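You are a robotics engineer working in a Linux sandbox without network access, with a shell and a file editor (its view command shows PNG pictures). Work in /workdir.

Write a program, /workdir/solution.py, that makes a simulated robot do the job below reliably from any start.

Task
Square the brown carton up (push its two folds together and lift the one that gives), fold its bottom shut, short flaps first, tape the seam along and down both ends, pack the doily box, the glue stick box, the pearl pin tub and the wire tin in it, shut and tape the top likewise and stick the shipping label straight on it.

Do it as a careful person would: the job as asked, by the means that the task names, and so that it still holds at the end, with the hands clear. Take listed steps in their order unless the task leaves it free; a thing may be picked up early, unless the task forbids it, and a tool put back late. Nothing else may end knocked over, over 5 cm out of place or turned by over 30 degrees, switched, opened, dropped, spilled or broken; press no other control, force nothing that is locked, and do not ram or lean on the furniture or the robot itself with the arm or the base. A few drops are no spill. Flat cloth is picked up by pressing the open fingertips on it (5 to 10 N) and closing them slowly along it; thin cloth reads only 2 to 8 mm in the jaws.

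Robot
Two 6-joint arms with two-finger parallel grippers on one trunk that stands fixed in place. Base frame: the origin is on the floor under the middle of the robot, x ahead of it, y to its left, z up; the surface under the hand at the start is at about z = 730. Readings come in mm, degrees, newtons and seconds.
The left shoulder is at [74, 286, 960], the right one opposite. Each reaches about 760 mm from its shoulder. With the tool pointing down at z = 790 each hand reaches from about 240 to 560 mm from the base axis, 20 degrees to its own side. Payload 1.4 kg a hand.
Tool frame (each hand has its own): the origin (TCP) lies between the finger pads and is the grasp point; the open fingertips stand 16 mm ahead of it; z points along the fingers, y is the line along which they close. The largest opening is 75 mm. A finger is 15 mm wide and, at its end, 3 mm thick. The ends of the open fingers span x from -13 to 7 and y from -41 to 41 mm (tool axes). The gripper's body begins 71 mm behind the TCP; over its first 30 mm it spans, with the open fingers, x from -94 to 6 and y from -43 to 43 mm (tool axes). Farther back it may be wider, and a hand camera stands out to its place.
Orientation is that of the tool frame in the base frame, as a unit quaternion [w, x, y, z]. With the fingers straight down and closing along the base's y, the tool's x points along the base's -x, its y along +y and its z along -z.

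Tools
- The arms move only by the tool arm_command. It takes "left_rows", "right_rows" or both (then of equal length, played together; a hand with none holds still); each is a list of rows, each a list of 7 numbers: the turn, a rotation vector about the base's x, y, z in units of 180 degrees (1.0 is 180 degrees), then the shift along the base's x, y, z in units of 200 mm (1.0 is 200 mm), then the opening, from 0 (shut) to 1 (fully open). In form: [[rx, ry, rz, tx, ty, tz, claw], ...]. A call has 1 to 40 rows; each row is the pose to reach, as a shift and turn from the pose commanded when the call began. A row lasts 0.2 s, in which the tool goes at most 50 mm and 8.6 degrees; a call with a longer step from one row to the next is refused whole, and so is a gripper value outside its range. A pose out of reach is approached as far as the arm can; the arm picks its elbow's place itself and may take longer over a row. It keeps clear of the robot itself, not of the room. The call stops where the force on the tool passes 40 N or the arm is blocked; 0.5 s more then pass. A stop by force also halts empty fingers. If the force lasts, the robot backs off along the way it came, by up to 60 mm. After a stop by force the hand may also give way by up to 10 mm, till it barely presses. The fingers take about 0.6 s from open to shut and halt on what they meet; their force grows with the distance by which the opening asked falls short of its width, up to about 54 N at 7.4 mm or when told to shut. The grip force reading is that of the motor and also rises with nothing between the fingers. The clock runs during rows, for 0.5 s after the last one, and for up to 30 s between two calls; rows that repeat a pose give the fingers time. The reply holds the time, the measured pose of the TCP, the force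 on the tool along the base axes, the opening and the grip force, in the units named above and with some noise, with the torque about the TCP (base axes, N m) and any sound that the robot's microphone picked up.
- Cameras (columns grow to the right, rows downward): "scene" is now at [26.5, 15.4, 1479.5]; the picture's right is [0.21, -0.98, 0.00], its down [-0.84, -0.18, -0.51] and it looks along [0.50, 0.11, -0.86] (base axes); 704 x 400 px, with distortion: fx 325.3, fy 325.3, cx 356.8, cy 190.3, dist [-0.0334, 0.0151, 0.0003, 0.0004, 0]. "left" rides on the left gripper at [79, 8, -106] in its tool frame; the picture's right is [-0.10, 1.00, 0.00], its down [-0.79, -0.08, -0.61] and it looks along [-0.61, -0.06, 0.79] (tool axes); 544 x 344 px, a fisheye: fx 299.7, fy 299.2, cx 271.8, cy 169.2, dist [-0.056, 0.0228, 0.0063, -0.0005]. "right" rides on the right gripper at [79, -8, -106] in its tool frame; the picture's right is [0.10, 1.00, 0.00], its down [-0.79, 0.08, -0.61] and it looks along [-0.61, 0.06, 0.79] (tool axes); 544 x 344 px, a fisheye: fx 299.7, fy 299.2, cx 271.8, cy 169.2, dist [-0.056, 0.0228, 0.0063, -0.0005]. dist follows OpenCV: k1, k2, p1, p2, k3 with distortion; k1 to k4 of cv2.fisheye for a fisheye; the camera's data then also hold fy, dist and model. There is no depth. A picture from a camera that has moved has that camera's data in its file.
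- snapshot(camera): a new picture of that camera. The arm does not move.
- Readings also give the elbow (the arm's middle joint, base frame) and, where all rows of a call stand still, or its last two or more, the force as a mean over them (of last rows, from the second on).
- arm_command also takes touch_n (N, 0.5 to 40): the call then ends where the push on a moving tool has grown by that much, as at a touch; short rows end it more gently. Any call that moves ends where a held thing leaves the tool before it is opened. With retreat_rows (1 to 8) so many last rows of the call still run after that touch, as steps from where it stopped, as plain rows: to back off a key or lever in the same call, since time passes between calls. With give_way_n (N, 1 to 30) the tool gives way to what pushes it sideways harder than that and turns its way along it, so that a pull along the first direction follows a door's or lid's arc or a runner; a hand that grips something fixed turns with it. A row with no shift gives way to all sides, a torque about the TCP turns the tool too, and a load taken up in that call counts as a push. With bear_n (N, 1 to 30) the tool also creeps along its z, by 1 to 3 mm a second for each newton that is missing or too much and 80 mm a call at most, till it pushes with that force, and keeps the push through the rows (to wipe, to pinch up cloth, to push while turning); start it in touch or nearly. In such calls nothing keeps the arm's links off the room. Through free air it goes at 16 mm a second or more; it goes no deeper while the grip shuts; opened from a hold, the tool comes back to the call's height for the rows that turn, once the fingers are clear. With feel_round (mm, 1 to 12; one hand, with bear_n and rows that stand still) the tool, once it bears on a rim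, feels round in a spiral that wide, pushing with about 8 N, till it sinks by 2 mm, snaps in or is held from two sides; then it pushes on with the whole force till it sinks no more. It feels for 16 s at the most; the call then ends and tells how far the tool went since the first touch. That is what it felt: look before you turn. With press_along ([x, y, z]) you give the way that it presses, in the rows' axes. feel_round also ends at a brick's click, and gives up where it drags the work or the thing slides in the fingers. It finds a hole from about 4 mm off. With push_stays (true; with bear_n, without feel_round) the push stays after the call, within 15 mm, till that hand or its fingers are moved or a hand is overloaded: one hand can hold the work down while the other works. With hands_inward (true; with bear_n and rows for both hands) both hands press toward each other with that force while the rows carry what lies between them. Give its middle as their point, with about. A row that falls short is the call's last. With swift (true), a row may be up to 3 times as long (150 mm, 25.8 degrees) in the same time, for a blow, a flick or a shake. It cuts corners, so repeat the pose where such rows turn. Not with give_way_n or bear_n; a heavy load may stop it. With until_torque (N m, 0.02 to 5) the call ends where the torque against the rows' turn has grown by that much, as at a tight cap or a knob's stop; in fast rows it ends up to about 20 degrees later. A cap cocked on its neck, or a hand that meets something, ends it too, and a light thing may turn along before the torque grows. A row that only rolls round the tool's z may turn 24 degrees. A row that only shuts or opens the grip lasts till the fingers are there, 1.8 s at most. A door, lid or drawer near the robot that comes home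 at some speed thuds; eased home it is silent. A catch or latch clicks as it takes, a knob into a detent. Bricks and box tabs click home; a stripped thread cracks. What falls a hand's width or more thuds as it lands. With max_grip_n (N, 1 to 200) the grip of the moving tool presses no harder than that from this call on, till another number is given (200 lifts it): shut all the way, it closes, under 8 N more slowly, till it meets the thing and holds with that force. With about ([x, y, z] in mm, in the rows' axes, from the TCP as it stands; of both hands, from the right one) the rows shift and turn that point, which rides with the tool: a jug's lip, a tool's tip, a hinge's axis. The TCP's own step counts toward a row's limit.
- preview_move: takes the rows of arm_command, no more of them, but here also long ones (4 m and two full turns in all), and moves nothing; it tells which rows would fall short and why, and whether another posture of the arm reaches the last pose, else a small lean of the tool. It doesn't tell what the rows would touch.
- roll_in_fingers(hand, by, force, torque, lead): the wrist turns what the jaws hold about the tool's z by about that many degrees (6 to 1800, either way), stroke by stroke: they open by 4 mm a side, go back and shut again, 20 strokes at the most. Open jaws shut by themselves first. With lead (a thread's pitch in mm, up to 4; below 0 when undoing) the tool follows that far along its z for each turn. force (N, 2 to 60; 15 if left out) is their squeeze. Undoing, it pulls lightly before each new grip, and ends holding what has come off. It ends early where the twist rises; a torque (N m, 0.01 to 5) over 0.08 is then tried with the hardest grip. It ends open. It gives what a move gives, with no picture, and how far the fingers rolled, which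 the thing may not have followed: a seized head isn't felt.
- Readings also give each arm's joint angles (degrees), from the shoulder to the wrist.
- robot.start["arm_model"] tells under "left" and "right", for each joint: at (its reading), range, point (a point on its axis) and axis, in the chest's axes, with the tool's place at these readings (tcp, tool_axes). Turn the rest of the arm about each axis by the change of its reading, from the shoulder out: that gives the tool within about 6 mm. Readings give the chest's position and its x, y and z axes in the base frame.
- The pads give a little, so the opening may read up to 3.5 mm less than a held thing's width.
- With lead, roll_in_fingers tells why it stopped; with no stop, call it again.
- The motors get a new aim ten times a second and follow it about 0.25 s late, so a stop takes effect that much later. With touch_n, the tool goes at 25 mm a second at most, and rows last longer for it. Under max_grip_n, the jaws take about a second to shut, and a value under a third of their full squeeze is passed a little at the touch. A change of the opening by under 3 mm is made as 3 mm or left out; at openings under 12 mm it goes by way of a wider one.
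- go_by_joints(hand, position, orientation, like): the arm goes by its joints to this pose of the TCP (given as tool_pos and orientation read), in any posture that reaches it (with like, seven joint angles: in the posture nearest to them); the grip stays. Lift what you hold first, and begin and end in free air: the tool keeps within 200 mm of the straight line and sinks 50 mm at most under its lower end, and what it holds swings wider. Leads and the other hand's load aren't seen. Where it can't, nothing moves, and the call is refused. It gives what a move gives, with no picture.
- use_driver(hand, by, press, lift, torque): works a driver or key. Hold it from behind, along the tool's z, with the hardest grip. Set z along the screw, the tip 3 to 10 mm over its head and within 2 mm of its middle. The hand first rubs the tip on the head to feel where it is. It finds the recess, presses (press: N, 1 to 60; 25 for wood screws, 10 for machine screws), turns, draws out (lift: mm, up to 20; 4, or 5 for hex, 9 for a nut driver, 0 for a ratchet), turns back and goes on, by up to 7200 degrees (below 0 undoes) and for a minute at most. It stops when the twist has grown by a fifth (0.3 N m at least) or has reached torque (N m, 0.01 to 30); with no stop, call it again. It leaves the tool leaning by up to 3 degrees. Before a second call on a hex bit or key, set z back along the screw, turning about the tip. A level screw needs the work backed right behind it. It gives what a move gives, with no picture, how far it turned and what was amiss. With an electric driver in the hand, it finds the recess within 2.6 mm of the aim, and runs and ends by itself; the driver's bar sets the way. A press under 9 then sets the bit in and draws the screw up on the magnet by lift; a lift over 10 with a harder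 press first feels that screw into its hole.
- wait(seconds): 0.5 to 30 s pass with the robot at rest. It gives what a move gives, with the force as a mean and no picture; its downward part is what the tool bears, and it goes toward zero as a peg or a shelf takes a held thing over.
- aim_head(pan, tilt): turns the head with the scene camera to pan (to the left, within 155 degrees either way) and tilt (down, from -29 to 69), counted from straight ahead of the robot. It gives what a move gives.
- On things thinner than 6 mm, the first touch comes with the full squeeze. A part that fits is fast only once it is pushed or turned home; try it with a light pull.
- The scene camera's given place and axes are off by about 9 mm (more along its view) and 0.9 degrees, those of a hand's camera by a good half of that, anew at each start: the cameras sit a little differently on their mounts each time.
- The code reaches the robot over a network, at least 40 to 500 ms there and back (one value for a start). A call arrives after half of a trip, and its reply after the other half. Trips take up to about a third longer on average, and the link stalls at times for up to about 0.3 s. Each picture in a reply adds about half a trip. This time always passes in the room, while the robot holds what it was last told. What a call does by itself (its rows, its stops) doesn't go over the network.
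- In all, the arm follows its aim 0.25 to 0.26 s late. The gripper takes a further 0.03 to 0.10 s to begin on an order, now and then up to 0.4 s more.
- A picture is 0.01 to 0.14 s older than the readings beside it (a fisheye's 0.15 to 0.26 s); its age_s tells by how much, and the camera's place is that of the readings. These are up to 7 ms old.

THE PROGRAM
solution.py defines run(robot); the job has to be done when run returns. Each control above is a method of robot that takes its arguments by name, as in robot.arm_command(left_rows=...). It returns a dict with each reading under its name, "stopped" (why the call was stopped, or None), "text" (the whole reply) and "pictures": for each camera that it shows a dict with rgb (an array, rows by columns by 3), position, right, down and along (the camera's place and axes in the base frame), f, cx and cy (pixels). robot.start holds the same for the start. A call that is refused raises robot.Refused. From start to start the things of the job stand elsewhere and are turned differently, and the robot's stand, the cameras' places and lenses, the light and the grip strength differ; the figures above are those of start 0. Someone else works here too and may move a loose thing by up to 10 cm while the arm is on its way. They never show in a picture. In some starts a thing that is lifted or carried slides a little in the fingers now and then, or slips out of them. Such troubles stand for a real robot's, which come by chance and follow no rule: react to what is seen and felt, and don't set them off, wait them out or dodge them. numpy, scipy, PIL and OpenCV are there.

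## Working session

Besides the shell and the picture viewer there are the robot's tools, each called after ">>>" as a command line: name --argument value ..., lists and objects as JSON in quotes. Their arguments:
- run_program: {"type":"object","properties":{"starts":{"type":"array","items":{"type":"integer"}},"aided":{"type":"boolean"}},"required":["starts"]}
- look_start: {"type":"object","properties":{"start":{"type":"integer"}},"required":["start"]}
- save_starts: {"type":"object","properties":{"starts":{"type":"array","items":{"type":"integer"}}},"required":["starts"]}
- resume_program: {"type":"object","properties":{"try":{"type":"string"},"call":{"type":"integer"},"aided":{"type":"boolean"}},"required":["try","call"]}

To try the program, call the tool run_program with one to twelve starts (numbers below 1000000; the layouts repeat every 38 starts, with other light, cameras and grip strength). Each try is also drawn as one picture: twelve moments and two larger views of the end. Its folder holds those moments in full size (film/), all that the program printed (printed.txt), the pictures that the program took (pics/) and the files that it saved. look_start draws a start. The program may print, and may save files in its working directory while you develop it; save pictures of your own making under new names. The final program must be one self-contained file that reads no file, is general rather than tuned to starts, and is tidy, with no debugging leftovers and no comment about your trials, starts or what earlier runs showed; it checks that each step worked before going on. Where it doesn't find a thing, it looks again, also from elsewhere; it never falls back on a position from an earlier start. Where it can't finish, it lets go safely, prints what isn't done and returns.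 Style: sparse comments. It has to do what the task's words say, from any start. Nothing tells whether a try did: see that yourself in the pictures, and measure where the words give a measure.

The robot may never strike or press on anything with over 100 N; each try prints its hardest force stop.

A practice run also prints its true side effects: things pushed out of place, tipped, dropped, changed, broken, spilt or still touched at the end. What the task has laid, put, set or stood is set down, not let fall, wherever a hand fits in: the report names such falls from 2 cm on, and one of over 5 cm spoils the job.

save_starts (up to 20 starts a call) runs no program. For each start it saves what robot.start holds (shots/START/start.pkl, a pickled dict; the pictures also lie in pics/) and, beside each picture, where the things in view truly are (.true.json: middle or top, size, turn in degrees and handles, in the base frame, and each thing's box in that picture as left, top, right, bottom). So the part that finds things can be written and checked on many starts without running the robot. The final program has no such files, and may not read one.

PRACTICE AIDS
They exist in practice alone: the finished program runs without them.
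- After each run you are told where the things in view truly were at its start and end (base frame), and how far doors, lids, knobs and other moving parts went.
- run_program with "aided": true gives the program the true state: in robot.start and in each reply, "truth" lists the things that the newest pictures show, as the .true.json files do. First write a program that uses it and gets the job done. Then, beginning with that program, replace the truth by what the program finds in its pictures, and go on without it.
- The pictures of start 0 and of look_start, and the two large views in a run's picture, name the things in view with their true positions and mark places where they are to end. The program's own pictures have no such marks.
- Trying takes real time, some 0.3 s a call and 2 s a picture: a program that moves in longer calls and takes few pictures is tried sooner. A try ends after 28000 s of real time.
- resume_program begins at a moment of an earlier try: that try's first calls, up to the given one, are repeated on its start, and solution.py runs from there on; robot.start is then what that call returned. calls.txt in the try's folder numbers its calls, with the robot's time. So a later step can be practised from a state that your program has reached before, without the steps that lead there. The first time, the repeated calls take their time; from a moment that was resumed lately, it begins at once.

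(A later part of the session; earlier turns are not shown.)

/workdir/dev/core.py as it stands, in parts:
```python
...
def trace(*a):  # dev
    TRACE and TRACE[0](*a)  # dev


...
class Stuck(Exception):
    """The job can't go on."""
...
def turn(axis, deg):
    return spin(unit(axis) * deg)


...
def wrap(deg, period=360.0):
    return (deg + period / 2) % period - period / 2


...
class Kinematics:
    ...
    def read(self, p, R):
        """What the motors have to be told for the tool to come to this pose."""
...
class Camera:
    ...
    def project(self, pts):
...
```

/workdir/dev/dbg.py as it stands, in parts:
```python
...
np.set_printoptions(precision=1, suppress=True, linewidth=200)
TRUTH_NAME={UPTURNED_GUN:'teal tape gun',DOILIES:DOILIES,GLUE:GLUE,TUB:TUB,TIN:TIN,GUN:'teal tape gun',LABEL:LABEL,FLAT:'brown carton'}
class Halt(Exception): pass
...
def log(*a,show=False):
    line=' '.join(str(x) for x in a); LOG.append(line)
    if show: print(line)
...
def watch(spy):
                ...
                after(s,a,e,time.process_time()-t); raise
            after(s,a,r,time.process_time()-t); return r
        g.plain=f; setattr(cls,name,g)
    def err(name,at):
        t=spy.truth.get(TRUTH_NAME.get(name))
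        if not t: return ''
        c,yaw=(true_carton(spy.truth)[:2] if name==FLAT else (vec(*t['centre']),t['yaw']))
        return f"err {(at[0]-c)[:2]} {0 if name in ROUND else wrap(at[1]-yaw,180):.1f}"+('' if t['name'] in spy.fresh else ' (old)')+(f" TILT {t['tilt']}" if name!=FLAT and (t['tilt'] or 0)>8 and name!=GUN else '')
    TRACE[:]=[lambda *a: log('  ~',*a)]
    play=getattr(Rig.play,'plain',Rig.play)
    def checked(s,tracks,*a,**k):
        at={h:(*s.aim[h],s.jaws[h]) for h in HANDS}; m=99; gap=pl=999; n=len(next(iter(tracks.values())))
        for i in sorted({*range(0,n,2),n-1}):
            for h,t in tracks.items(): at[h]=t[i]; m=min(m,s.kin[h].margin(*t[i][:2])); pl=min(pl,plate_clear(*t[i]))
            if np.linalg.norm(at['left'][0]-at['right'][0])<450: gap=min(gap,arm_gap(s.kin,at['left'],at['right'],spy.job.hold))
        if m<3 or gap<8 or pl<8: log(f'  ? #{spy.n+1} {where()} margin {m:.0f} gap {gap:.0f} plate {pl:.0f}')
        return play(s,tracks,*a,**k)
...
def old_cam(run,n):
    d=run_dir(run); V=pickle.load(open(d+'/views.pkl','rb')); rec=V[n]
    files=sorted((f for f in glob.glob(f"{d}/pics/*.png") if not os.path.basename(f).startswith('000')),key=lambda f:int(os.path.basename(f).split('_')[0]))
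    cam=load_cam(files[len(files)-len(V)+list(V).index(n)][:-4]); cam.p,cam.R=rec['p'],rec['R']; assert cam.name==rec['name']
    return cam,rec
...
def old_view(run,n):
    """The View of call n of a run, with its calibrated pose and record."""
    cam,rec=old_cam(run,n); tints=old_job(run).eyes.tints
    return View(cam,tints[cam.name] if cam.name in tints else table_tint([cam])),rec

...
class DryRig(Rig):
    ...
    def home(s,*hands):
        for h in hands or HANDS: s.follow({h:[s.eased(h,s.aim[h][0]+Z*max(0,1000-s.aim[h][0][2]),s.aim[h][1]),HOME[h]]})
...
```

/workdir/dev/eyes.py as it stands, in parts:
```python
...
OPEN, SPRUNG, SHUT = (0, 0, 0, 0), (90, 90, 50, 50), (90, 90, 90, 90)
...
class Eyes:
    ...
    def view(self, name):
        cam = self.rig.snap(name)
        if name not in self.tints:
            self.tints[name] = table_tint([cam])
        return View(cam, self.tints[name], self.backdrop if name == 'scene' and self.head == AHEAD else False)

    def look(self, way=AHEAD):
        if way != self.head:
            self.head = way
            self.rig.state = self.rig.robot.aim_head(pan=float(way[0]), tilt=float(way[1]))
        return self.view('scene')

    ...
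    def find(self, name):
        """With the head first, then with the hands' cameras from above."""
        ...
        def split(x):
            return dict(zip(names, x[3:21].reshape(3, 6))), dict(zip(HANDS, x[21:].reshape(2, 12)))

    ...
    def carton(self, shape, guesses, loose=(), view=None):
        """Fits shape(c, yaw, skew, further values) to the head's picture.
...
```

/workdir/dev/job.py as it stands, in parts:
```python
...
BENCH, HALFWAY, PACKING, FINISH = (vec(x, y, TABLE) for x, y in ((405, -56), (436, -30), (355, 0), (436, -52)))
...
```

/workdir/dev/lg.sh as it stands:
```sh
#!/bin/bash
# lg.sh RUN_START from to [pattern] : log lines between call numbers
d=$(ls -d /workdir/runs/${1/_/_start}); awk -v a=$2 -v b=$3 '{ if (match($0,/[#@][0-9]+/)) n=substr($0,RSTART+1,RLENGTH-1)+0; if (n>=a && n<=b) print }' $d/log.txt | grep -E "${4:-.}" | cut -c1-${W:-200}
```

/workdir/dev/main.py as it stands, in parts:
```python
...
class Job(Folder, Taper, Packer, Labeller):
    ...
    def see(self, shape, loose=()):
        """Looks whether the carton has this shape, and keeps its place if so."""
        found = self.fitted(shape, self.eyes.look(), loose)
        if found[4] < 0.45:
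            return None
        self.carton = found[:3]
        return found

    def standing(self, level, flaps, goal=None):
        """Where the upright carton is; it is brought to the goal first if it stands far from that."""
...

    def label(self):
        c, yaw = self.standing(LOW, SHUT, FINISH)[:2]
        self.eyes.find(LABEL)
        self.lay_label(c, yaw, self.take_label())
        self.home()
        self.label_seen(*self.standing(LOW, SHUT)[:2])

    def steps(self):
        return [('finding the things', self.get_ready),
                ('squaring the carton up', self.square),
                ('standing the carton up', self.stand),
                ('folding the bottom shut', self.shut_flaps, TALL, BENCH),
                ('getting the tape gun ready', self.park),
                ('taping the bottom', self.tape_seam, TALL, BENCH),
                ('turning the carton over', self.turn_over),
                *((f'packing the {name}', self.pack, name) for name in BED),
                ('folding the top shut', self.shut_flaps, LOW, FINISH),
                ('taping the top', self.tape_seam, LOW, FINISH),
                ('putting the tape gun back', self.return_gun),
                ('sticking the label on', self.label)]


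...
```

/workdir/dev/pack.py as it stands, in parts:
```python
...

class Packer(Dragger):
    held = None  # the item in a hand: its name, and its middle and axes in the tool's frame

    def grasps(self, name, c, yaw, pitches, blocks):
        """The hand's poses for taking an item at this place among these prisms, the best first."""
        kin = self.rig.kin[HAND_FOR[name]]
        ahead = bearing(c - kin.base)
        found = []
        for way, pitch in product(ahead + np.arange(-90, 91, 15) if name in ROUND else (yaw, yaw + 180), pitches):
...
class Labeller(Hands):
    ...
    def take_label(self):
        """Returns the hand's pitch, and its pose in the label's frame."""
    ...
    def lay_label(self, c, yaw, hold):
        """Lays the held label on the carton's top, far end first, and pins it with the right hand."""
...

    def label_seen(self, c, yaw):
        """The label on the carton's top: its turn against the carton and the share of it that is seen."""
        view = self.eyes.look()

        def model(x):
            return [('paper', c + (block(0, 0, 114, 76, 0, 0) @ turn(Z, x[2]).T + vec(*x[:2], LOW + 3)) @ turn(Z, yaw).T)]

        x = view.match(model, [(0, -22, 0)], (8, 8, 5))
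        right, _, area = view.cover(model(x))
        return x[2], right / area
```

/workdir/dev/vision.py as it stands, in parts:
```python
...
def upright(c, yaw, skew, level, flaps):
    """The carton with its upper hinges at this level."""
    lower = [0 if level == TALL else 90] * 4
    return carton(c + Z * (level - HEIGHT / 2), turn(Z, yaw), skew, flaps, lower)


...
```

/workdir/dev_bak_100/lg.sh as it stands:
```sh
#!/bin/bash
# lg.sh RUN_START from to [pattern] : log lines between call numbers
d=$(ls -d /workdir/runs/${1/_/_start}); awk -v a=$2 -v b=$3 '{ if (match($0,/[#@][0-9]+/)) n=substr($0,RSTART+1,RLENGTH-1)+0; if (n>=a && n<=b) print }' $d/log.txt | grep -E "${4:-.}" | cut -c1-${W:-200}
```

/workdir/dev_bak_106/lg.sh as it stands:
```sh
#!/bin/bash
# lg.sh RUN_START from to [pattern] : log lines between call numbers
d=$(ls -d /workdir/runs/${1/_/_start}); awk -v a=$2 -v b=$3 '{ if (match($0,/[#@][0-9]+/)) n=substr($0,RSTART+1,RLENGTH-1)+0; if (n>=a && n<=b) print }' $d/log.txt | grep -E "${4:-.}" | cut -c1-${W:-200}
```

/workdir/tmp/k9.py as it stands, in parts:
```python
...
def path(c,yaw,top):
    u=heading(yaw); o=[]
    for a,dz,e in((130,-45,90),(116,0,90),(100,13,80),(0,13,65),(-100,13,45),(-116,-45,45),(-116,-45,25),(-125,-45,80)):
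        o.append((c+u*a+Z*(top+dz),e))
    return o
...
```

```bash
cd /workdir/runs; for s in 3 14 17 18; do echo == $s; grep -E "~ (wall|top|left wall)|anchor|!!|label_seen|taped" 110_start$s/log.txt | cut -c1-200; done
```

```text
== 3
  #159 anchor left moved [ -6.2   6.4 -10.5] shut_flaps:148<attempt:15
  ~ wall [106.6   0.7 -52.8] 10.044621508821251
  ~ top [75.3 -5.5  5.5] [ 1.4 -0.2  2.8]
  ~ left wall [-112.3   -4.8  -54.1] -6.206548957113125 -3.003916822457086
  #287 taped:213<tape_seam:193  L [280.7  76.1 928.3] F[-0.8 -0.5  1.3] o75.0   
  #288 view:36<taped:214 {'seconds': 0.5} L [280.7  76.2 928.3] F[-0.2  0.3 -0.3] o75.0 R [ 264.7 -447.4 1002.8] F[ 0.4 -0.3  1.2] o54.8   
  #290 taped:215<tape_seam:193  L [278.5 406.1 998.5] F[-1.4 -0.8 -1.4] o75.0   
  #292 taped:213<tape_seam:193  R [ 511.2 -195.5  935.6] F[-0.8 -0.4  1.1] o73.8   
  #293 view:36<taped:214 {'seconds': 0.5} L [278.8 407.3 999.1] F[-0.2 -0.3 -0.6] o75.0 R [ 511.1 -195.5  935.6] F[ 0.4 -0.7  0.8] o73.8   
  #295 taped:215<tape_seam:193  R [ 265.  -446.9 1002.8] F[-1.4  0.8 -1.6] o73.8   
@296 taped [1.0, 1.0, 1.0] 0.3s
  ~ wall [105.    0.5 -41.5] 11.054524656749061
  ~ top [73.2 -5.3  5.2] [1.9 0.  3.3]
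  ~ left wall [-111.5   -5.1  -45.5] -6.867908592533379 -3.9490429081356524
  #512 taped:213<tape_seam:193  L [300.8  74.7 859.2] F[ 1.2 -1.   0.2] o74.9   
  #513 view:36<taped:214 {'seconds': 0.5} L [300.6  75.  858.9] F[ 0.7 -0.1  1.2] o74.9 R [ 263.9 -446.9 1003. ] F[ 1.3 -0.5  0.7] o54.8   
  #515 taped:215<tape_seam:193  L [278.9 406.5 999.4] F[ 0.   0.1 -1.4] o74.9   
  #517 taped:213<tape_seam:193  R [ 539.  -189.9  866.7] F[-4.2 -0.7 -0.3] o73.8   
  #518 view:36<taped:214 {'seconds': 0.5} L [278.7 407.  998.8] F[-0.6  0.   0.4] o74.9 R [ 539.  -190.2  866.4] F[-2.2 -1.1 -0.1] o73.8   
  #520 taped:215<tape_seam:193  R [ 264.9 -448.9 1004. ] F[ 1.6 -1.1  0.8] o73.8   
@521 taped [1.0, 1.0, 1.0] 0.3s
@557 label_seen [16.88, 1.0] 0.1s
== 14
  #159 anchor left moved [ -4.8   6.2 -12. ] shut_flaps:148<attempt:15
!! #198 Upset the doily box has moved confirm:122<take:43
  ~ wall [104.8  -1.3 -53.5] 6.857243439511355
  ~ top [72.3 -9.1  5. ] [-1.1 -1.3  3.2]
  ~ left wall [-112.1   -5.   -55.5] -5.439161268902406 -3.836830683545145
  #299 taped:213<tape_seam:193  L [278.8  60.7 936.8] F[ 0.2 -0.2  1.5] o75.0   
  #300 view:36<taped:214 {'seconds': 0.5} L [278.8  60.9 936.6] F[-0.6 -0.4  0.7] o75.0 R [ 265.3 -454.6 1002.2] F[ 0.  -1.2  0.8] o54.7   
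  #302 taped:215<tape_seam:193  L [ 285.3  410.6 1006.8] F[-1.4 -0.1 -1.7] o75.0   
  #304 taped:213<tape_seam:193  R [ 508.3 -209.1  930.4] F[-4.2 -0.2 -0.6] o74.9   
  #305 view:36<taped:214 {'seconds': 0.5} L [ 285.2  411.7 1007.6] F[-0.4 -1.1 -0.9] o75.0 R [ 508.3 -209.1  930.4] F[-0.9  0.4 -0.5] o74.9   
  #307 taped:215<tape_seam:193  R [ 264.6 -454.7 1000.4] F[-0.3 -0.1 -0.7] o74.9   
@308 taped [1.0, 1.0, 1.0] 0.3s
  ~ wall [102.7  -0.9 -42.3] 8.48645225735328
  ~ top [70.6 -6.5  5.7] [ 0.7 -0.7  0.6]
  ~ left wall [-113.1   -4.4  -43.8] -6.427266309133298 -3.498010635402352
  #513 taped:213<tape_seam:193  L [297.8  61.  868.1] F[-0.1  0.2  1.3] o75.0   
  #514 view:36<taped:214 {'seconds': 0.5} L [297.7  61.2 868.1] F[-0.6  0.   1.4] o75.0 R [ 265.1 -454.6 1002.6] F[-0.6  0.5  0.3] o54.7   
  #516 taped:215<tape_seam:193  L [ 282.6  415.8 1007.8] F[-0.3 -0.7 -1.3] o75.0   
  #518 taped:213<tape_seam:193  R [ 527.6 -203.4  863. ] F[ 0.  -0.3  1.6] o73.7   
  #519 view:36<taped:214 {'seconds': 0.5} L [ 285.4  412.1 1007.9] F[-1.5 -0.7 -1. ] o75.0 R [ 526.9 -204.   862.4] F[-0.2 -0.5  0. ] o73.7   
  #521 taped:215<tape_seam:193  R [ 265.4 -455.  1001.4] F[ 1.5 -1.1  0.8] o73.7   
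@522 taped [1.0, 1.0, 1.0] 0.2s
@556 label_seen [12.81, 1.0] 0.1s
== 17
  #161 anchor left moved [ -5.6   4.9 -12.1] shut_flaps:148<attempt:15
  #162 anchor right moved [-0.6  1.9  4.5] shut_flaps:148<attempt:15
  ~ wall [107.6  -0.2 -53.8] 9.497625897970899
  ~ top [74.5 -6.   4.8] [-1.3  0.3  0.3]
  ~ left wall [-109.1   -7.3  -54.5] -5.5216776356891595 -4.05111330559555
  #260 taped:213<tape_seam:193  L [274.5  51.9 934.4] F[ 0.4 -0.6  0.2] o75.0   
  #261 view:36<taped:214 {'seconds': 0.5} L [274.4  51.9 933.7] F[-0.3  0.3  0. ] o75.0 R [ 266.3 -452.4 1005. ] F[-1.1 -0.2 -0.5] o54.7   
  #263 taped:215<tape_seam:193  L [ 280.4  411.7 1010.4] F[-0.7 -1.3 -1.8] o75.0   
  #265 taped:213<tape_seam:193  R [ 511.2 -206.5  930.5] F[-4.2 -0.5 -1.2] o73.8   
  #266 view:36<taped:214 {'seconds': 0.5} L [ 280.6  411.5 1008.4] F[-1.2  0.3  0.2] o75.0 R [ 511.2 -206.6  930.5] F[-2.9 -0.2  0.2] o73.8   
  #268 taped:215<tape_seam:193  R [ 266.1 -452.7 1004.5] F[-0.3  1.6 -0.8] o73.8   
@269 taped [1.0, 1.0, 1.0] 0.2s
  #420 anchor left moved [-17.    9.5  -5.5] shut_flaps:148<attempt:15
  #421 anchor right moved [5.5 1.3 9.2] shut_flaps:148<attempt:15
  ~ wall [105.   -0.1 -42.3] 9.64023733133691
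  ~ top [72.4 -7.3  3.6] [ 0.2 -0.8  3.4]
  ~ left wall [-107.8   -7.   -43.3] -5.758743051608167 -4.858955353640113
  #475 taped:213<tape_seam:193  L [309.5  71.9 866. ] F[ 0.3 -0.9  1.1] o75.0   
  #476 view:36<taped:214 {'seconds': 0.5} L [309.2  71.8 865.7] F[-0.6 -0.7  0.6] o75.0 R [ 266.3 -453.1 1005.3] F[0.5 0.6 0.2] o54.7   
  #478 taped:215<tape_seam:193  L [ 283.1  412.6 1009.9] F[0.8 0.4 1.1] o75.0   
  #480 taped:213<tape_seam:193  R [ 522.3 -204.9  860.5] F[-0.4 -0.6  1.1] o74.8   
  #481 view:36<taped:214 {'seconds': 0.5} L [ 280.4  412.  1007.9] F[1.1 0.1 0.4] o75.0 R [ 522.3 -205.1  860.6] F[0.1 0.4 1.2] o74.8   
  #483 taped:215<tape_seam:193  R [ 269.6 -456.2 1007. ] F[ 1.7 -1.6  1.3] o74.8   
@484 taped [1.0, 1.0, 1.0] 0.2s
@533 label_seen [-9.84, 1.0] 0.1s
== 18
!! #99 Upset the carton's fold didn't rise square_up:174<square:129
  #105 anchor right moved [-3.3 -4.2 -1.2] withdraw:40<attempt:18
  #173 anchor right moved [ 5.2 -1.1  3.6] shut_flaps:148<attempt:15
  ~ wall [105.8  -3.  -52.4] 7.591020091769189
  ~ top [73.3 -6.7  6.7] [-0.2 -0.7  3.9]
  ~ left wall [-108.4   -4.9  -50.7] -6.76892921239392 -3.0786847907804713
  #286 taped:213<tape_seam:193  L [266.1  65.3 929.7] F[0.6 0.6 0.5] o74.5   
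  #287 view:36<taped:214 {'seconds': 0.5} L [266.   65.4 929.7] F[-0.9  0.2  0.4] o74.5 R [ 273.1 -431.8  995.7] F[-1.3 -0.6 -0.9] o54.7   
  #289 taped:215<tape_seam:193  L [ 273.7  409.6 1003.9] F[1.1 2.1 1. ] o74.5   
  #291 taped:213<tape_seam:193  R [ 518.7 -194.4  919.4] F[1.5 0.4 1.3] o73.8   
  #292 view:36<taped:214 {'seconds': 0.5} L [ 278.   410.2 1002.2] F[-0.6 -0.1 -0.4] o74.5 R [ 519.  -193.9  918.4] F[-2.  -1.   0.1] o73.8   
  #294 taped:215<tape_seam:193  R [ 274.2 -433.1  996.6] F[ 0.5 -0.9  0.3] o73.8   
@295 taped [1.0, 1.0, 1.0] 0.3s
  #306 anchor right moved [-4.5  1.  -1.7] turn_over:222<attempt:15
  #400 anchor right moved [4.2 0.1 2.4] packed:177<pack:236
  #446 anchor left moved [-2.3  6.1 -0.7] shut_flaps:148<attempt:15
  ~ wall [104.2   0.1 -43. ] 8.62397251372229
  ~ top [72.5 -7.3  7.7] [-0.5 -0.9  2.5]
  ~ left wall [-113.5   -0.6  -41.4] -6.568732786676322 -2.153215490942216
  #501 taped:213<tape_seam:193  L [299.1  80.3 861.2] F[-0.7 -0.4  1.9] o74.5   
  #502 view:36<taped:214 {'seconds': 0.5} L [299.7  80.8 860.6] F[ 1.  -0.8  0.7] o74.5 R [ 273.1 -432.3  996. ] F[ 0.5 -0.8  0.1] o54.7   
  #504 taped:215<tape_seam:193  L [ 276.9  412.4 1003.8] F[-1.   0.2 -1.1] o74.5   
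  #506 taped:213<tape_seam:193  R [ 528.4 -197.3  854.8] F[-4.9 -1.1 -0.2] o75.1   
  #507 view:36<taped:214 {'seconds': 0.5} L [ 277.6  410.9 1001.9] F[ 0.  -0.3  0. ] o74.5 R [ 528.9 -196.9  854.2] F[1.3 0.  0.2] o75.1   
  #509 taped:215<tape_seam:193  R [ 273.5 -435.2  995. ] F[ 2.  -1.1  1.3] o75.1   
@510 taped [1.0, 1.0, 1.0] 0.3s
@559 label_seen [-19.69, 1.0] 0.1s
```

```bash
cd /workdir/dev; W=230 ./lg.sh 110_18 86 118; cat see.py; ls ../runs/110_start18; ls ../runs/110_start18/film
```

```text
  #86 touch_down:53<slide_flat:137 {'touch_n': 6} R [ 370.5 -331.3  760.6] F[ 2.3 -0.9  1.1] o0.0  stopped in row 7 (right hand): touch [line] 
  #87 slide_flat:144<square:132  L [386.5  25.8 752.9] F[ 0.6 -2.8  5.5] o0.0 R [ 394.3 -202.9  758.8] F[-1.9 -1.7  5.4] o0.0   
  #88 slide_flat:145<square:132  L [385.3  25.2 783.6] F[-2.   1.3 -0.7] o0.0 R [ 397.6 -204.1  788.1] F[ 0.9  0.5 -1.6] o0.0   
  #89 square:134<attempt:15  L [ 279.5  409.3 1005.7] F[ 0.2 -1.5 -0.9] o0.0 R [ 272.8 -432.3  997. ] F[ 0.3  0.6 -0.1] o0.0   
@92 carton [377.2 -26.5] -87.8 skew 2.0 [] agree 0.86 err [ 0.2 -1.5] 0.2 0.0 | c[377, -25, 732] y-88 t0 lw=2 0.1s
@92 squaring_place (array([380., -20., 730.]), -88.0) 0.1s
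@93 locate doily box worth 0.97 [345.5 255.4 110.8] err [-0.5 -0.6] -1.2 0.1s
@93 locate glue stick box worth 0.80 [220.3 192.3  20.4] err [-0.7 -0.7] 2.4 0.1s
@93 locate pearl pin tub worth 0.90 [ 571. -271.    0.] err [ 1. -2.] 0.0 0.0s
@93 locate wire tin worth 0.85 [ 655.8 -325.1    0. ] err [ 0.8 -3.1] 0.0 0.0s
  #94 square_up:157<square:129  L [369.2 107.6 770.3] F[ 0.  -0.5  1.4] o0.0 R [ 391.9 -294.2  771.3] F[ 0.6 -1.2  0.4] o10.4   
@95 expect [0. 0. 0.] c[377, -25, 732] y-88 t0 lw=2
  #96 touch_down:53<square_up:159 {'touch_n': 6} L [369.4 109.7 742.4] F[ 1.7  0.7 -0.8] o0.0  stopped in row 9 (left hand): touch [line] 
  #97 touch_down:53<square_up:159 {'touch_n': 6} R [ 391.7 -293.9  752. ] F[-0.9  0.   0.1] o10.4  stopped in row 8 (right hand): touch [line] 
  #98 square_up:161<square:129  L [369.6  83.5 746.7] F[ 1.3 13.9  8.4] o0.0 R [ 390.7 -269.5  753.5] F[  4.2 -13.2   6.6] o9.7   
  #99 arc:168<square_up:172  L [368.4  86.2 747.5] F[ 1.9 13.7  6.5] o0.0 R [ 397.8 -253.4  828.2] F[  1.1 -17.    3.7] o9.2   
!! #99 Upset the carton's fold didn't rise square_up:174<square:129
  #100 withdraw:26<attempt:18 {'seconds': 1.5} L [368.2  86.4 747.4] F[ 0.4 14.4  6.1] o0.0 R [ 397.6 -253.3  828.7] F[  1.4 -15.5   2.2] o9.2   
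  #101 withdraw:37<attempt:18 {'max_grip_n': 200} L [367.5  90.3 746.8] F[-0.5  2.2  1.7] o11.9 R [ 400.9 -258.6  827.7] F[-1.3 -1.6 -1.6] o20.9   
  #102 withdraw:38<attempt:18  L [366.7 102.3 796.5] F[-0.4 -0.7 -2.1] o11.9 R [ 400.3 -261.9  881.2] F[-1.9 -0.1 -1.3] o20.9   
  #103 withdraw:40<attempt:18  L [ 277.5  408.4 1004.8] F[-1.3 -1.7 -1.3] o11.9 R [ 275.6 -428.1  997.1] F[1.6 0.4 0.3] o20.9   
  #105 anchor right moved [-3.3 -4.2 -1.2] withdraw:40<attempt:18
@106 carton [377. -13.] -86.0 skew 2.0 [] agree 0.86 err [ 0. -1.] 0.0 0.0 | c[377, -12, 732] y-86 t0 lw=2 0.1s
@106 squaring_place (array([380., -20., 730.]), -88.0) 0.1s
@107 locate doily box worth 0.97 [346.5 255.5 112.1] err [ 0.5 -0.5] 0.1 0.1s
@107 locate glue stick box worth 0.80 [219.4 192.5  16.2] err [-1.6 -0.5] -1.8 0.1s
@107 locate pearl pin tub worth 0.90 [ 571. -271.    0.] err [ 1. -2.] 0.0 0.0s
@107 locate wire tin worth 0.85 [ 657.9 -325.5    0. ] err [ 2.9 -3.5] 0.0 0.0s
  #108 square_up:157<square:129  L [365.5 123.9 769.1] F[-0.3 -1.2  0.1] o0.0 R [ 394.3 -284.5  769. ] F[ 0.3 -0.1  1.3] o9.9   
@109 expect [ 0.   0.  -0.1] c[377, -12, 732] y-86 t0 lw=2
  #110 touch_down:53<square_up:159 {'touch_n': 6} L [364.5 121.9 742.2] F[ 0.7  1.3 -0.3] o0.0  stopped in row 9 (left hand): touch [line] 
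  #111 touch_down:53<square_up:159 {'touch_n': 6} R [ 395.8 -284.6  751.8] F[ 0.3 -0.4  1.3] o9.9  stopped in row 7 (right hand): touch [line] 
  #112 square_up:161<square:129  L [367.   96.4 744.3] F[ 0.3 11.2  4.8] o0.0 R [ 391.4 -257.5  752.8] F[  0.1 -10.2   4.4] o9.2   
  #113 arc:168<square_up:172  L [365.2  96.7 743.3] F[ 1.5  8.5 -0.4] o0.0 R [ 387.5 -226.7  835.6] F[ 2.2 -9.9  4.2] o9.4   
  #114 arc:168<square_up:175  L [364.9  98.3 742.3] F[-2.3  4.3  3.6] o0.0 R [ 380.5 -117.7  885.6] F[ 3.8 -0.3  3.2] o10.1   
  #115 bear:60<square_up:176 {'seconds': 0.5} L [365.   98.3 742.4] F[-0.9  4.   3.7] o0.0 R [ 380.3 -117.5  885.5] F[ 1.  -1.6  3.9] o10.1   
  #116 square_up:178<square:129  L [353.8 267.4 944.3] F[-1.8  0.  -1. ] o0.0   
  #117 square_up:179<square:129  R [372.  -26.8 845.5] F[-0.9 -1.7  5.3] o9.9   
  #118 square_up:180<square:129 {'seconds': 1} L [354.  267.6 944.4] F[-1.1  0.4  0.2] o0.0 R [371.9 -26.8 845.5] F[-0.9 -1.9  5.7] o10.1   
"""see.py cols scale RUN:n[:x0,y0,x1,y1] ... ; n = call number, or fK for film picture K"""
from dbg import *
ims=[]; c=int(sys.argv[1]); s=float(sys.argv[2])
for spec in sys.argv[3:]:
    run,ns,*box=spec.split(':')
    for n in ns.split(','):
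        im=cv2.imread(sorted(glob.glob(run_dir(run)+'/film/*.png'))[int(n[1:])]) if n[0]=='f' else old_cam(run,int(n))[0].rgb[...,::-1]
        if im.shape[1]==544: im=im[::-1,::-1]
        elif box: x0,y0,x1,y1=map(int,box[0].split(',')); im=im[y0:y1,x0:x1]
        k=s if im.shape[1]!=544 else min(s,1.0)
        im=cv2.resize(np.ascontiguousarray(im),None,fx=k,fy=k,interpolation=cv2.INTER_CUBIC)
        cv2.putText(im,f'{run}:{n}',(3,14),0,0.5,(0,0,255),1); ims.append(im)
m=tile(ims,c); cv2.imwrite('/workdir/tmp/a.png',m); print(m.shape)
calls.txt
ck_0.pkl
ck_1.pkl
ck_10.pkl
ck_11.pkl
ck_12.pkl
ck_13.pkl
ck_14.pkl
ck_2.pkl
ck_3.pkl
ck_4.pkl
ck_5.pkl
ck_6.pkl
ck_7.pkl
ck_8.pkl
ck_9.pkl
film
film.png
log.txt
pics
printed.txt
solution.py
views.pkl
00_0s.png
01_110s.png
02_277s.png
03_421s.png
04_559s.png
05_633s.png
06_706s.png
07_793s.png
08_901s.png
09_947s.png
10_1001s.png
11_1028s.png
```

```bash
cd /workdir/runs; cat > /tmp/arc.py <<'E'
import glob,re,numpy as np
for f in sorted(glob.glob('/workdir/runs/*/log.txt'))[-70:]:
    L=open(f).read().split('\n')
    for i,l in enumerate(L):
        if re.search(r'arc:\d+<square_up',l) and 'arc:' not in L[i-1] and 'square_up' in L[i-1]:
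            g=lambda l:[np.array(list(map(float,x.split()))) for x in re.findall(r'\[([-\d. ]+)\]',l)]
            a,b=g(L[i-1]),g(l)
            if len(a)<4 or len(b)<4: continue
            print(f.split('/')[-2], 'closing %.0f'%(np.linalg.norm((a[2]-a[0])[:2])-np.linalg.norm((b[2]-b[0])[:2])),'rise %.0f'%(b[2][2]-a[2][2]),'F',b[3], 'F0',a[3])
E
python3 /tmp/arc.py
```

```text
081_start2 closing 30 rise 82 F [  0.9 -11.    4.3] F0 [  2.6 -11.6   1.9]
094_start2 closing 30 rise 83 F [  2.3 -11.7   4.8] F0 [  1.8 -11.    2.2]
096_start1 closing 32 rise 83 F [  1.6 -12.1   5.2] F0 [  3.1 -11.3   3. ]
096_start4 closing 29 rise 81 F [  1.9 -12.6   6.9] F0 [  1.  -14.    6.2]
096_start5 closing 32 rise 85 F [ 0.8 -8.4  4.1] F0 [-0.5 -8.5  1.5]
097_start0 closing 30 rise 83 F [  1.  -12.4   7.5] F0 [-1.4 -9.2  2.9]
097_start1 closing 31 rise 83 F [  1.1 -14.9   7.4] F0 [ -2.  -10.6   4.9]
097_start4 closing 28 rise 80 F [  0.8 -13.1   6.1] F0 [ -0.3 -12.    2.7]
097_start5 closing 32 rise 84 F [ -0.4 -10.5   3.6] F0 [-1.1 -9.8  3.2]
100_start10 closing 29 rise 82 F [  4.6 -11.    5.3] F0 [ -1.5 -10.5   3.4]
100_start11 closing 31 rise 82 F [  1.1 -12.1   5.4] F0 [-0.5 -9.2  1.9]
100_start6 closing 32 rise 85 F [ 2.2 -9.7  4.9] F0 [  2.  -11.    1.6]
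100_start7 closing 33 rise 84 F [  2.9 -12.    6.6] F0 [  2.9 -11.5   1.8]
100_start8 closing 34 rise 85 F [ -0.3 -10.1   4.4] F0 [  2.  -10.9   5.4]
100_start9 closing 32 rise 84 F [  0. -13.   5.] F0 [-2.4 -8.8  4.7]
101_start11 closing 65 rise 89 F [ 0.6 -0.6 -1.2] F0 [  1.1 -13.6   4.6]
101_start11 closing 31 rise 82 F [  0.8 -12.8   7.2] F0 [  1.8 -11.    3.6]
101_start12 closing 32 rise 84 F [ -2.5 -11.4   7.9] F0 [  2.4 -12.8   5.5]
101_start13 closing 35 rise 87 F [ 2.2 -9.2  4.1] F0 [ 4.  -9.   2.5]
101_start6 closing 33 rise 86 F [ 1.4 -7.6  2.9] F0 [-1.1 -7.   3.6]
101_start8 closing 34 rise 85 F [  0.5 -10.    5.1] F0 [-2.8 -8.6  2.5]
101_start9 closing 32 rise 83 F [ -0.6 -11.7   4.5] F0 [-0.7 -9.7  5.4]
107_start0 closing 36 rise 84 F [ 0.7 -8.1  2.4] F0 [  0.7 -11.9   7.1]
107_start1 closing 34 rise 85 F [ 1.  -9.8  5.1] F0 [ 0.7 -7.4  1.3]
107_start14 closing 33 rise 84 F [  2.6 -13.3   6.8] F0 [  1.8 -14.3   5.7]
107_start15 closing 31 rise 84 F [ -0.1 -11.8   6.4] F0 [  0.6 -11.6   4.4]
107_start16 closing 31 rise 83 F [  0.9 -11.9   5.9] F0 [-1.3 -9.8  1.4]
107_start3 closing 30 rise 83 F [  2.6 -13.4   7.7] F0 [  2.4 -12.5   6.9]
110_start14 closing 31 rise 83 F [  0.9 -11.4   4.2] F0 [ -1.3 -10.8   4.2]
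110_start17 closing 35 rise 85 F [  0.  -12.4   6.5] F0 [  2.  -10.    0.8]
110_start18 closing 13 rise 75 F [  1.1 -17.    3.7] F0 [  4.2 -13.2   6.6]
110_start18 closing 31 rise 83 F [ 2.2 -9.9  4.2] F0 [  0.1 -10.2   4.4]
110_start3 closing 30 rise 83 F [  1.7 -11.6   7.4] F0 [ -3.  -12.2   5.4]
```

```bash
cd /workdir/dev; python3 see.py 2 3 110_3:557:290,130,450,260 110_14:556:290,130,450,260 110_17:533:290,130,450,260 110_18:559:290,130,450,260; for s in 3 14 17 18; do tail -1 ../runs/110_start$s/log.txt; done
```

```text
(780, 960, 3)
== done call 557 t1030 c[478, -7, 777] y-49 t90 bbf=90 btf=90 fbf=90 ftf=90 lbf=90 ltf=90 lw=87 rbf=90 rtf=90 | doily -23,-8,23 y4 t0 | glue -10,48,18 y8 t0 | pearl 2,-1,56 y-19 t0 | wire -53,-6,52 y-49 t0 | shipping -5,-22,95 y-89 t0
== done call 556 t960 c[479, -13, 777] y-50 t90 bbf=90 btf=90 fbf=90 ftf=90 lbf=90 ltf=90 lw=87 rbf=90 rtf=90 | doily -24,-8,23 y2 t0 | glue -17,48,18 y7 t0 | pearl 1,-2,56 y-16 t0 | wire -55,-6,52 y-66 t0 | shipping -3,-20,95 y-89 t0
== done call 533 t1016 c[480, -13, 777] y-53 t90 bbf=90 btf=90 fbf=90 ftf=90 lbf=90 ltf=90 lw=87 rbf=90 rtf=90 | doily -22,-7,23 y5 t0 | glue -23,52,18 y9 t3 | pearl 3,0,56 y9 t0 | wire -56,-6,52 y79 t0 | shipping -4,-18,96 y-89 t0
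== done call 559 t1027 c[473, -2, 777] y-50 t90 bbf=90 btf=90 fbf=90 ftf=90 lbf=90 ltf=90 lw=87 rbf=90 rtf=90 | doily -17,-5,23 y5 t0 | glue -6,53,18 y5 t0 | pearl 5,-1,56 y57 t0 | wire -52,-6,52 y7 t0 | shipping -6,-20,95 y-88 t0
```

View /workdir/tmp/a.png

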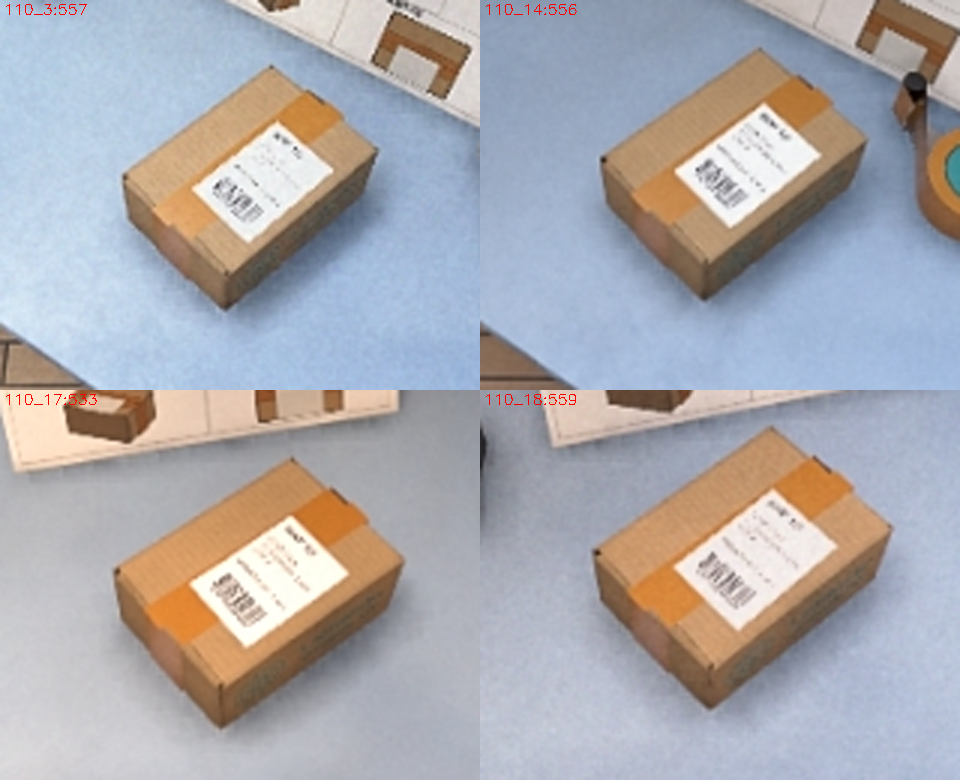

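```bash
cd /workdir/dev; python3 - <<'E'
import re
s=open('pack.py').read()
i=s.index('    def label_seen')
s=s[:i]+'''    def label_seen(self, c, yaw):
        """The label on the carton's top: its turn against the carton and the share of it that is seen."""
        return paper_on(self.eyes.look(), c, yaw)
'''
s=s.replace('''class Packer(Dragger):''','''def paper_on(view, c, yaw):
    """The largest pale patch on the shut carton's top: its turn against the carton, and its size in labels."""
    top = np.stack(np.meshgrid(np.arange(-96, 97), np.arange(-68, 69), [LOW + 2]), -1)[:, :, 0]
    px = view.cam.project(c + top @ turn(Z, yaw).T).astype(np.float32)
    pale = cv2.remap(view.cam.warmth, px[..., 0], px[..., 1], cv2.INTER_LINEAR) < 0.6
    rims = cv2.findContours(cv2.morphologyEx(pale.astype(np.uint8), cv2.MORPH_OPEN, np.ones((5, 5))), cv2.RETR_EXTERNAL, cv2.CHAIN_APPROX_NONE)[0]
    if not rims:
        return 0.0, 0.0
    rim = max(rims, key=cv2.contourArea)
    return wrap(cv2.minAreaRect(rim)[2], 90), cv2.contourArea(rim) / (114 * 76)


class Packer(Dragger):''')
open('pack.py','w').write(s)
E
cat > /tmp/t.py <<'E'
import sys; sys.path.insert(0,'/workdir/dev')
from dbg import *
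for d in sorted(glob.glob('/workdir/runs/1*_start*')):
    if not os.path.exists(d+'/log.txt'): continue
    L=open(d+'/log.txt').read(); run=d.split('/')[-1].replace('start','')
    m=re.findall(r'@(\d+) label_seen',L)
    if not m: continue
    n=int(m[-1]); 
    try: view,rec=old_view(run,n)
    except Exception as e: print(run,e); continue
    x=re.findall(r'@\d+ carton \[\s*([-\d.]+)\s+([-\d.]+)\s*\] ([-\d.]+)',L)[-1]; c=vec(float(x[0]),float(x[1]),730); yaw=float(x[2])
    T=rec['truth']; 
    tr=wrap(T[LABEL]['yaw']-T['brown carton']['yaw'],90) if LABEL in T else None
    n0=int(re.findall(r'@(\d+) carton',L[L.index('== 14'):])[0]); v0,_=old_view(run,n0)
    print(run,np.round(paper_on(view,c,yaw),2).tolist(),'true',tr,'before',np.round(paper_on(v0,c,yaw),2).tolist())
E
python3 /tmp/t.py
```

```text
Traceback (most recent call last):
  File "/tmp/t.py", line 13, in <module>
    tr=wrap(T[LABEL]['yaw']-T['brown carton']['yaw'],90) if LABEL in T else None
                            ~^^^^^^^^^^^^^^^^
KeyError: 'brown carton'
```

```bash
cd /workdir/dev; sed -i "s/T=rec\['truth'\]; /T=rec['truth']; mm=re.findall(r'shipping \\\\S+ y(\\\\S+)',L)/; s/tr=wrap(T\[LABEL\].*/tr=wrap(float(mm[-1]),90) if mm else None/" /tmp/t.py; python3 /tmp/t.py
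```

```text
100_10 [0.0, 1.0] true -7.0 before [0.0, 0.01]
100_7 [-1.68, 1.02] true 1.0 before [0.0, 0.01]
101_11 [2.01, 1.01] true 2.0 before [0.0, 0.0]
101_8 [1.61, 1.01] true 3.0 before [0.0, 0.0]
101_9 [-2.34, 1.01] true -4.0 before [0.0, 0.0]
107_0 [0.91, 0.98] true 2.0 before [0.0, 0.01]
107_1 [0.8, 1.04] true 2.0 before [0.0, 0.0]
107_15 [0.0, 1.01] true 2.0 before [0.0, 0.01]
107_16 [0.0, 0.98] true -3.0 before [0.0, 0.01]
110_14 [-1.15, 0.99] true 1.0 before [0.0, 0.0]
110_17 [0.0, 1.01] true 1.0 before [0.0, 0.0]
110_18 [0.0, 1.01] true 2.0 before [0.0, 0.0]
110_3 [-0.86, 0.98] true 1.0 before [0.0, 0.0]
```

```bash
cd /workdir/dev; tail -3 ../runs/100_start10/log.txt | cut -c1-330; grep -h "label_seen" ../runs/100_start10/log.txt ../runs/101_start9/log.txt; n=$(grep -o "@[0-9]* label_seen" ../runs/100_start10/log.txt | tr -dc 0-9); m=$(grep -o "@[0-9]* label_seen" ../runs/101_start9/log.txt | tr -dc 0-9); python3 see.py 2 4 100_10:$n:310,130,450,260 101_9:$m:310,130,450,260; for f in ../runs/1*/log.txt; do grep "== done" $f | grep -o "lw=[0-9]*"; done | sort | uniq -c
```

```text
@542 carton [425.4 -59.9] -53.0 skew 91.3 [90. 90. 90. 90.] agree 0.73 err [-11.3  -3.9] -8.0 -1.4 | c[485, -3, 777] y-45 t90 bbf=90 btf=90 fbf=90 ftf=90 lbf=90 ltf=90 lw=87 rbf=90 rtf=90 0.1s
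@543 label_seen [2.66, 0.99] 0.1s
== done call 543 t1006 c[485, -3, 777] y-45 t90 bbf=90 btf=90 fbf=90 ftf=90 lbf=90 ltf=90 lw=87 rbf=90 rtf=90 | doily -37,-15,23 y3 t0 | glue -25,43,18 y4 t3 | pearl -3,-9,56 y-62 t0 | wire -59,-11,52 y-39 t0 | shipping -9,-33,95 y83 t0
@543 label_seen [2.66, 0.99] 0.1s
@481 label_seen [-0.62, 1.0] 0.1s
(520, 1120, 3)
     13 lw=87
```

View /workdir/tmp/a.png

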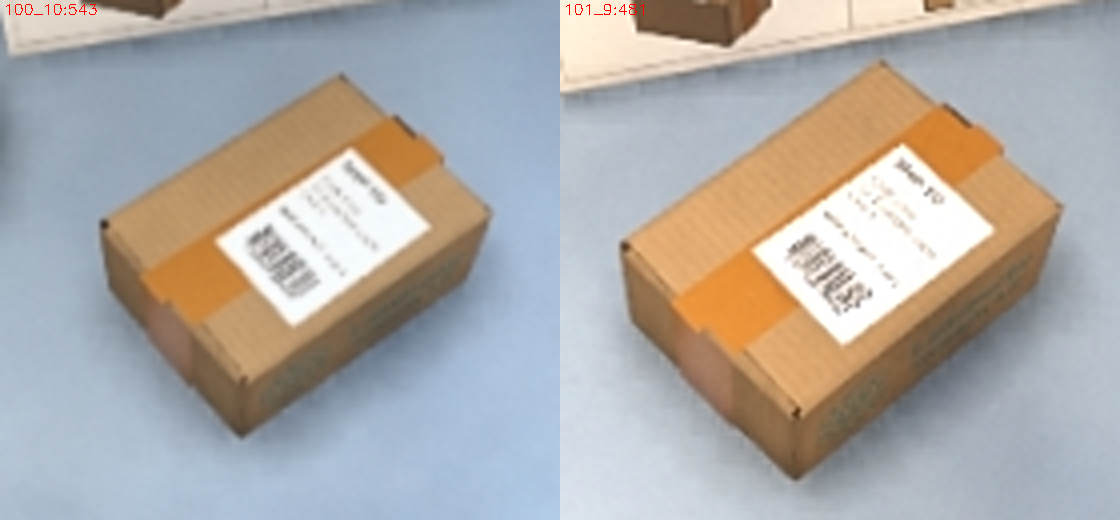

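```bash
cd /workdir/dev; python3 - <<'E'
s=open('main.py').read()
old=s[s.index('    def label(self):'):s.index('    def steps(self):')]
new='''    def label(self):
        eyes = self.eyes
        for _ in range(4):
            turned, share = paper_on(eyes.look(), *self.standing(LOW, SHUT)[:2])
            trace('label', turned, share)
            if share > 0.3:
                if share < 0.85 or abs(turned) > 8:
                    raise Stuck("the label doesn't lie straight on the carton")
                return
            self.standing(LOW, SHUT, FINISH)
            eyes.find(LABEL)
            hold = self.take_label()
            self.see(lambda *at: upright(*at, LOW, SHUT))
            self.lay_label(*self.carton[:2], hold)
            self.home()
        raise Stuck("the label can't be brought onto the carton")

'''
s=s.replace(old,new)
s=s.replace("""                ('putting the tape gun back', self.return_gun),
                ('sticking the label on', self.label)]""","""                ('sticking the label on', self.label),
                ('putting the tape gun back', self.return_gun)]""")
open('main.py','w').write(s)
s=open('pack.py').read()
s=s[:s.index('    def label_seen')].rstrip()+'\n'
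open('pack.py','w').write(s)
s=open('dbg.py').read()
s=s.replace("TRACE[:]=[lambda *a: log('  ~',*a)]","TRACE[:]=[lambda *a: log('  ~',*a,show=a[0]=='label' and a[2]>0.1)]")
open('dbg.py','w').write(s)
E
python3 - <<'E'
import sys; sys.path.insert(0,'/workdir/dev')
from dbg import *
cam,rec=old_cam('110_17',533)
im=cam.rgb[...,::-1][20:160,200:470]
cv2.imwrite('/workdir/tmp/a.png',cv2.resize(np.ascontiguousarray(im),None,fx=4,fy=4,interpolation=cv2.INTER_CUBIC))
E
ls /workdir/tmp | head -50
```

```text
__pycache__
a.png
b.png
c1.py
c2.py
c3.py
c4.py
c5.py
c6.py
c7.py
c8.py
cal.pkl
col.py
crops.py
d1.py
f1.py
f2.py
f3.py
find0.txt
fitarm.py
g1.py
gunview.py
k1.py
k10.py
k11.py
k12.py
k2.py
k3.py
k4.py
k5.py
k6.py
k7.py
k8.py
k9.py
labk.py
lay.py
m0.png
m1.png
m2.png
p1.py
plot_all.py
poster.png
reach.py
sw.py
t1.py
t2.py
t3.py
t4.py
t_col.py
t_conf.py
```

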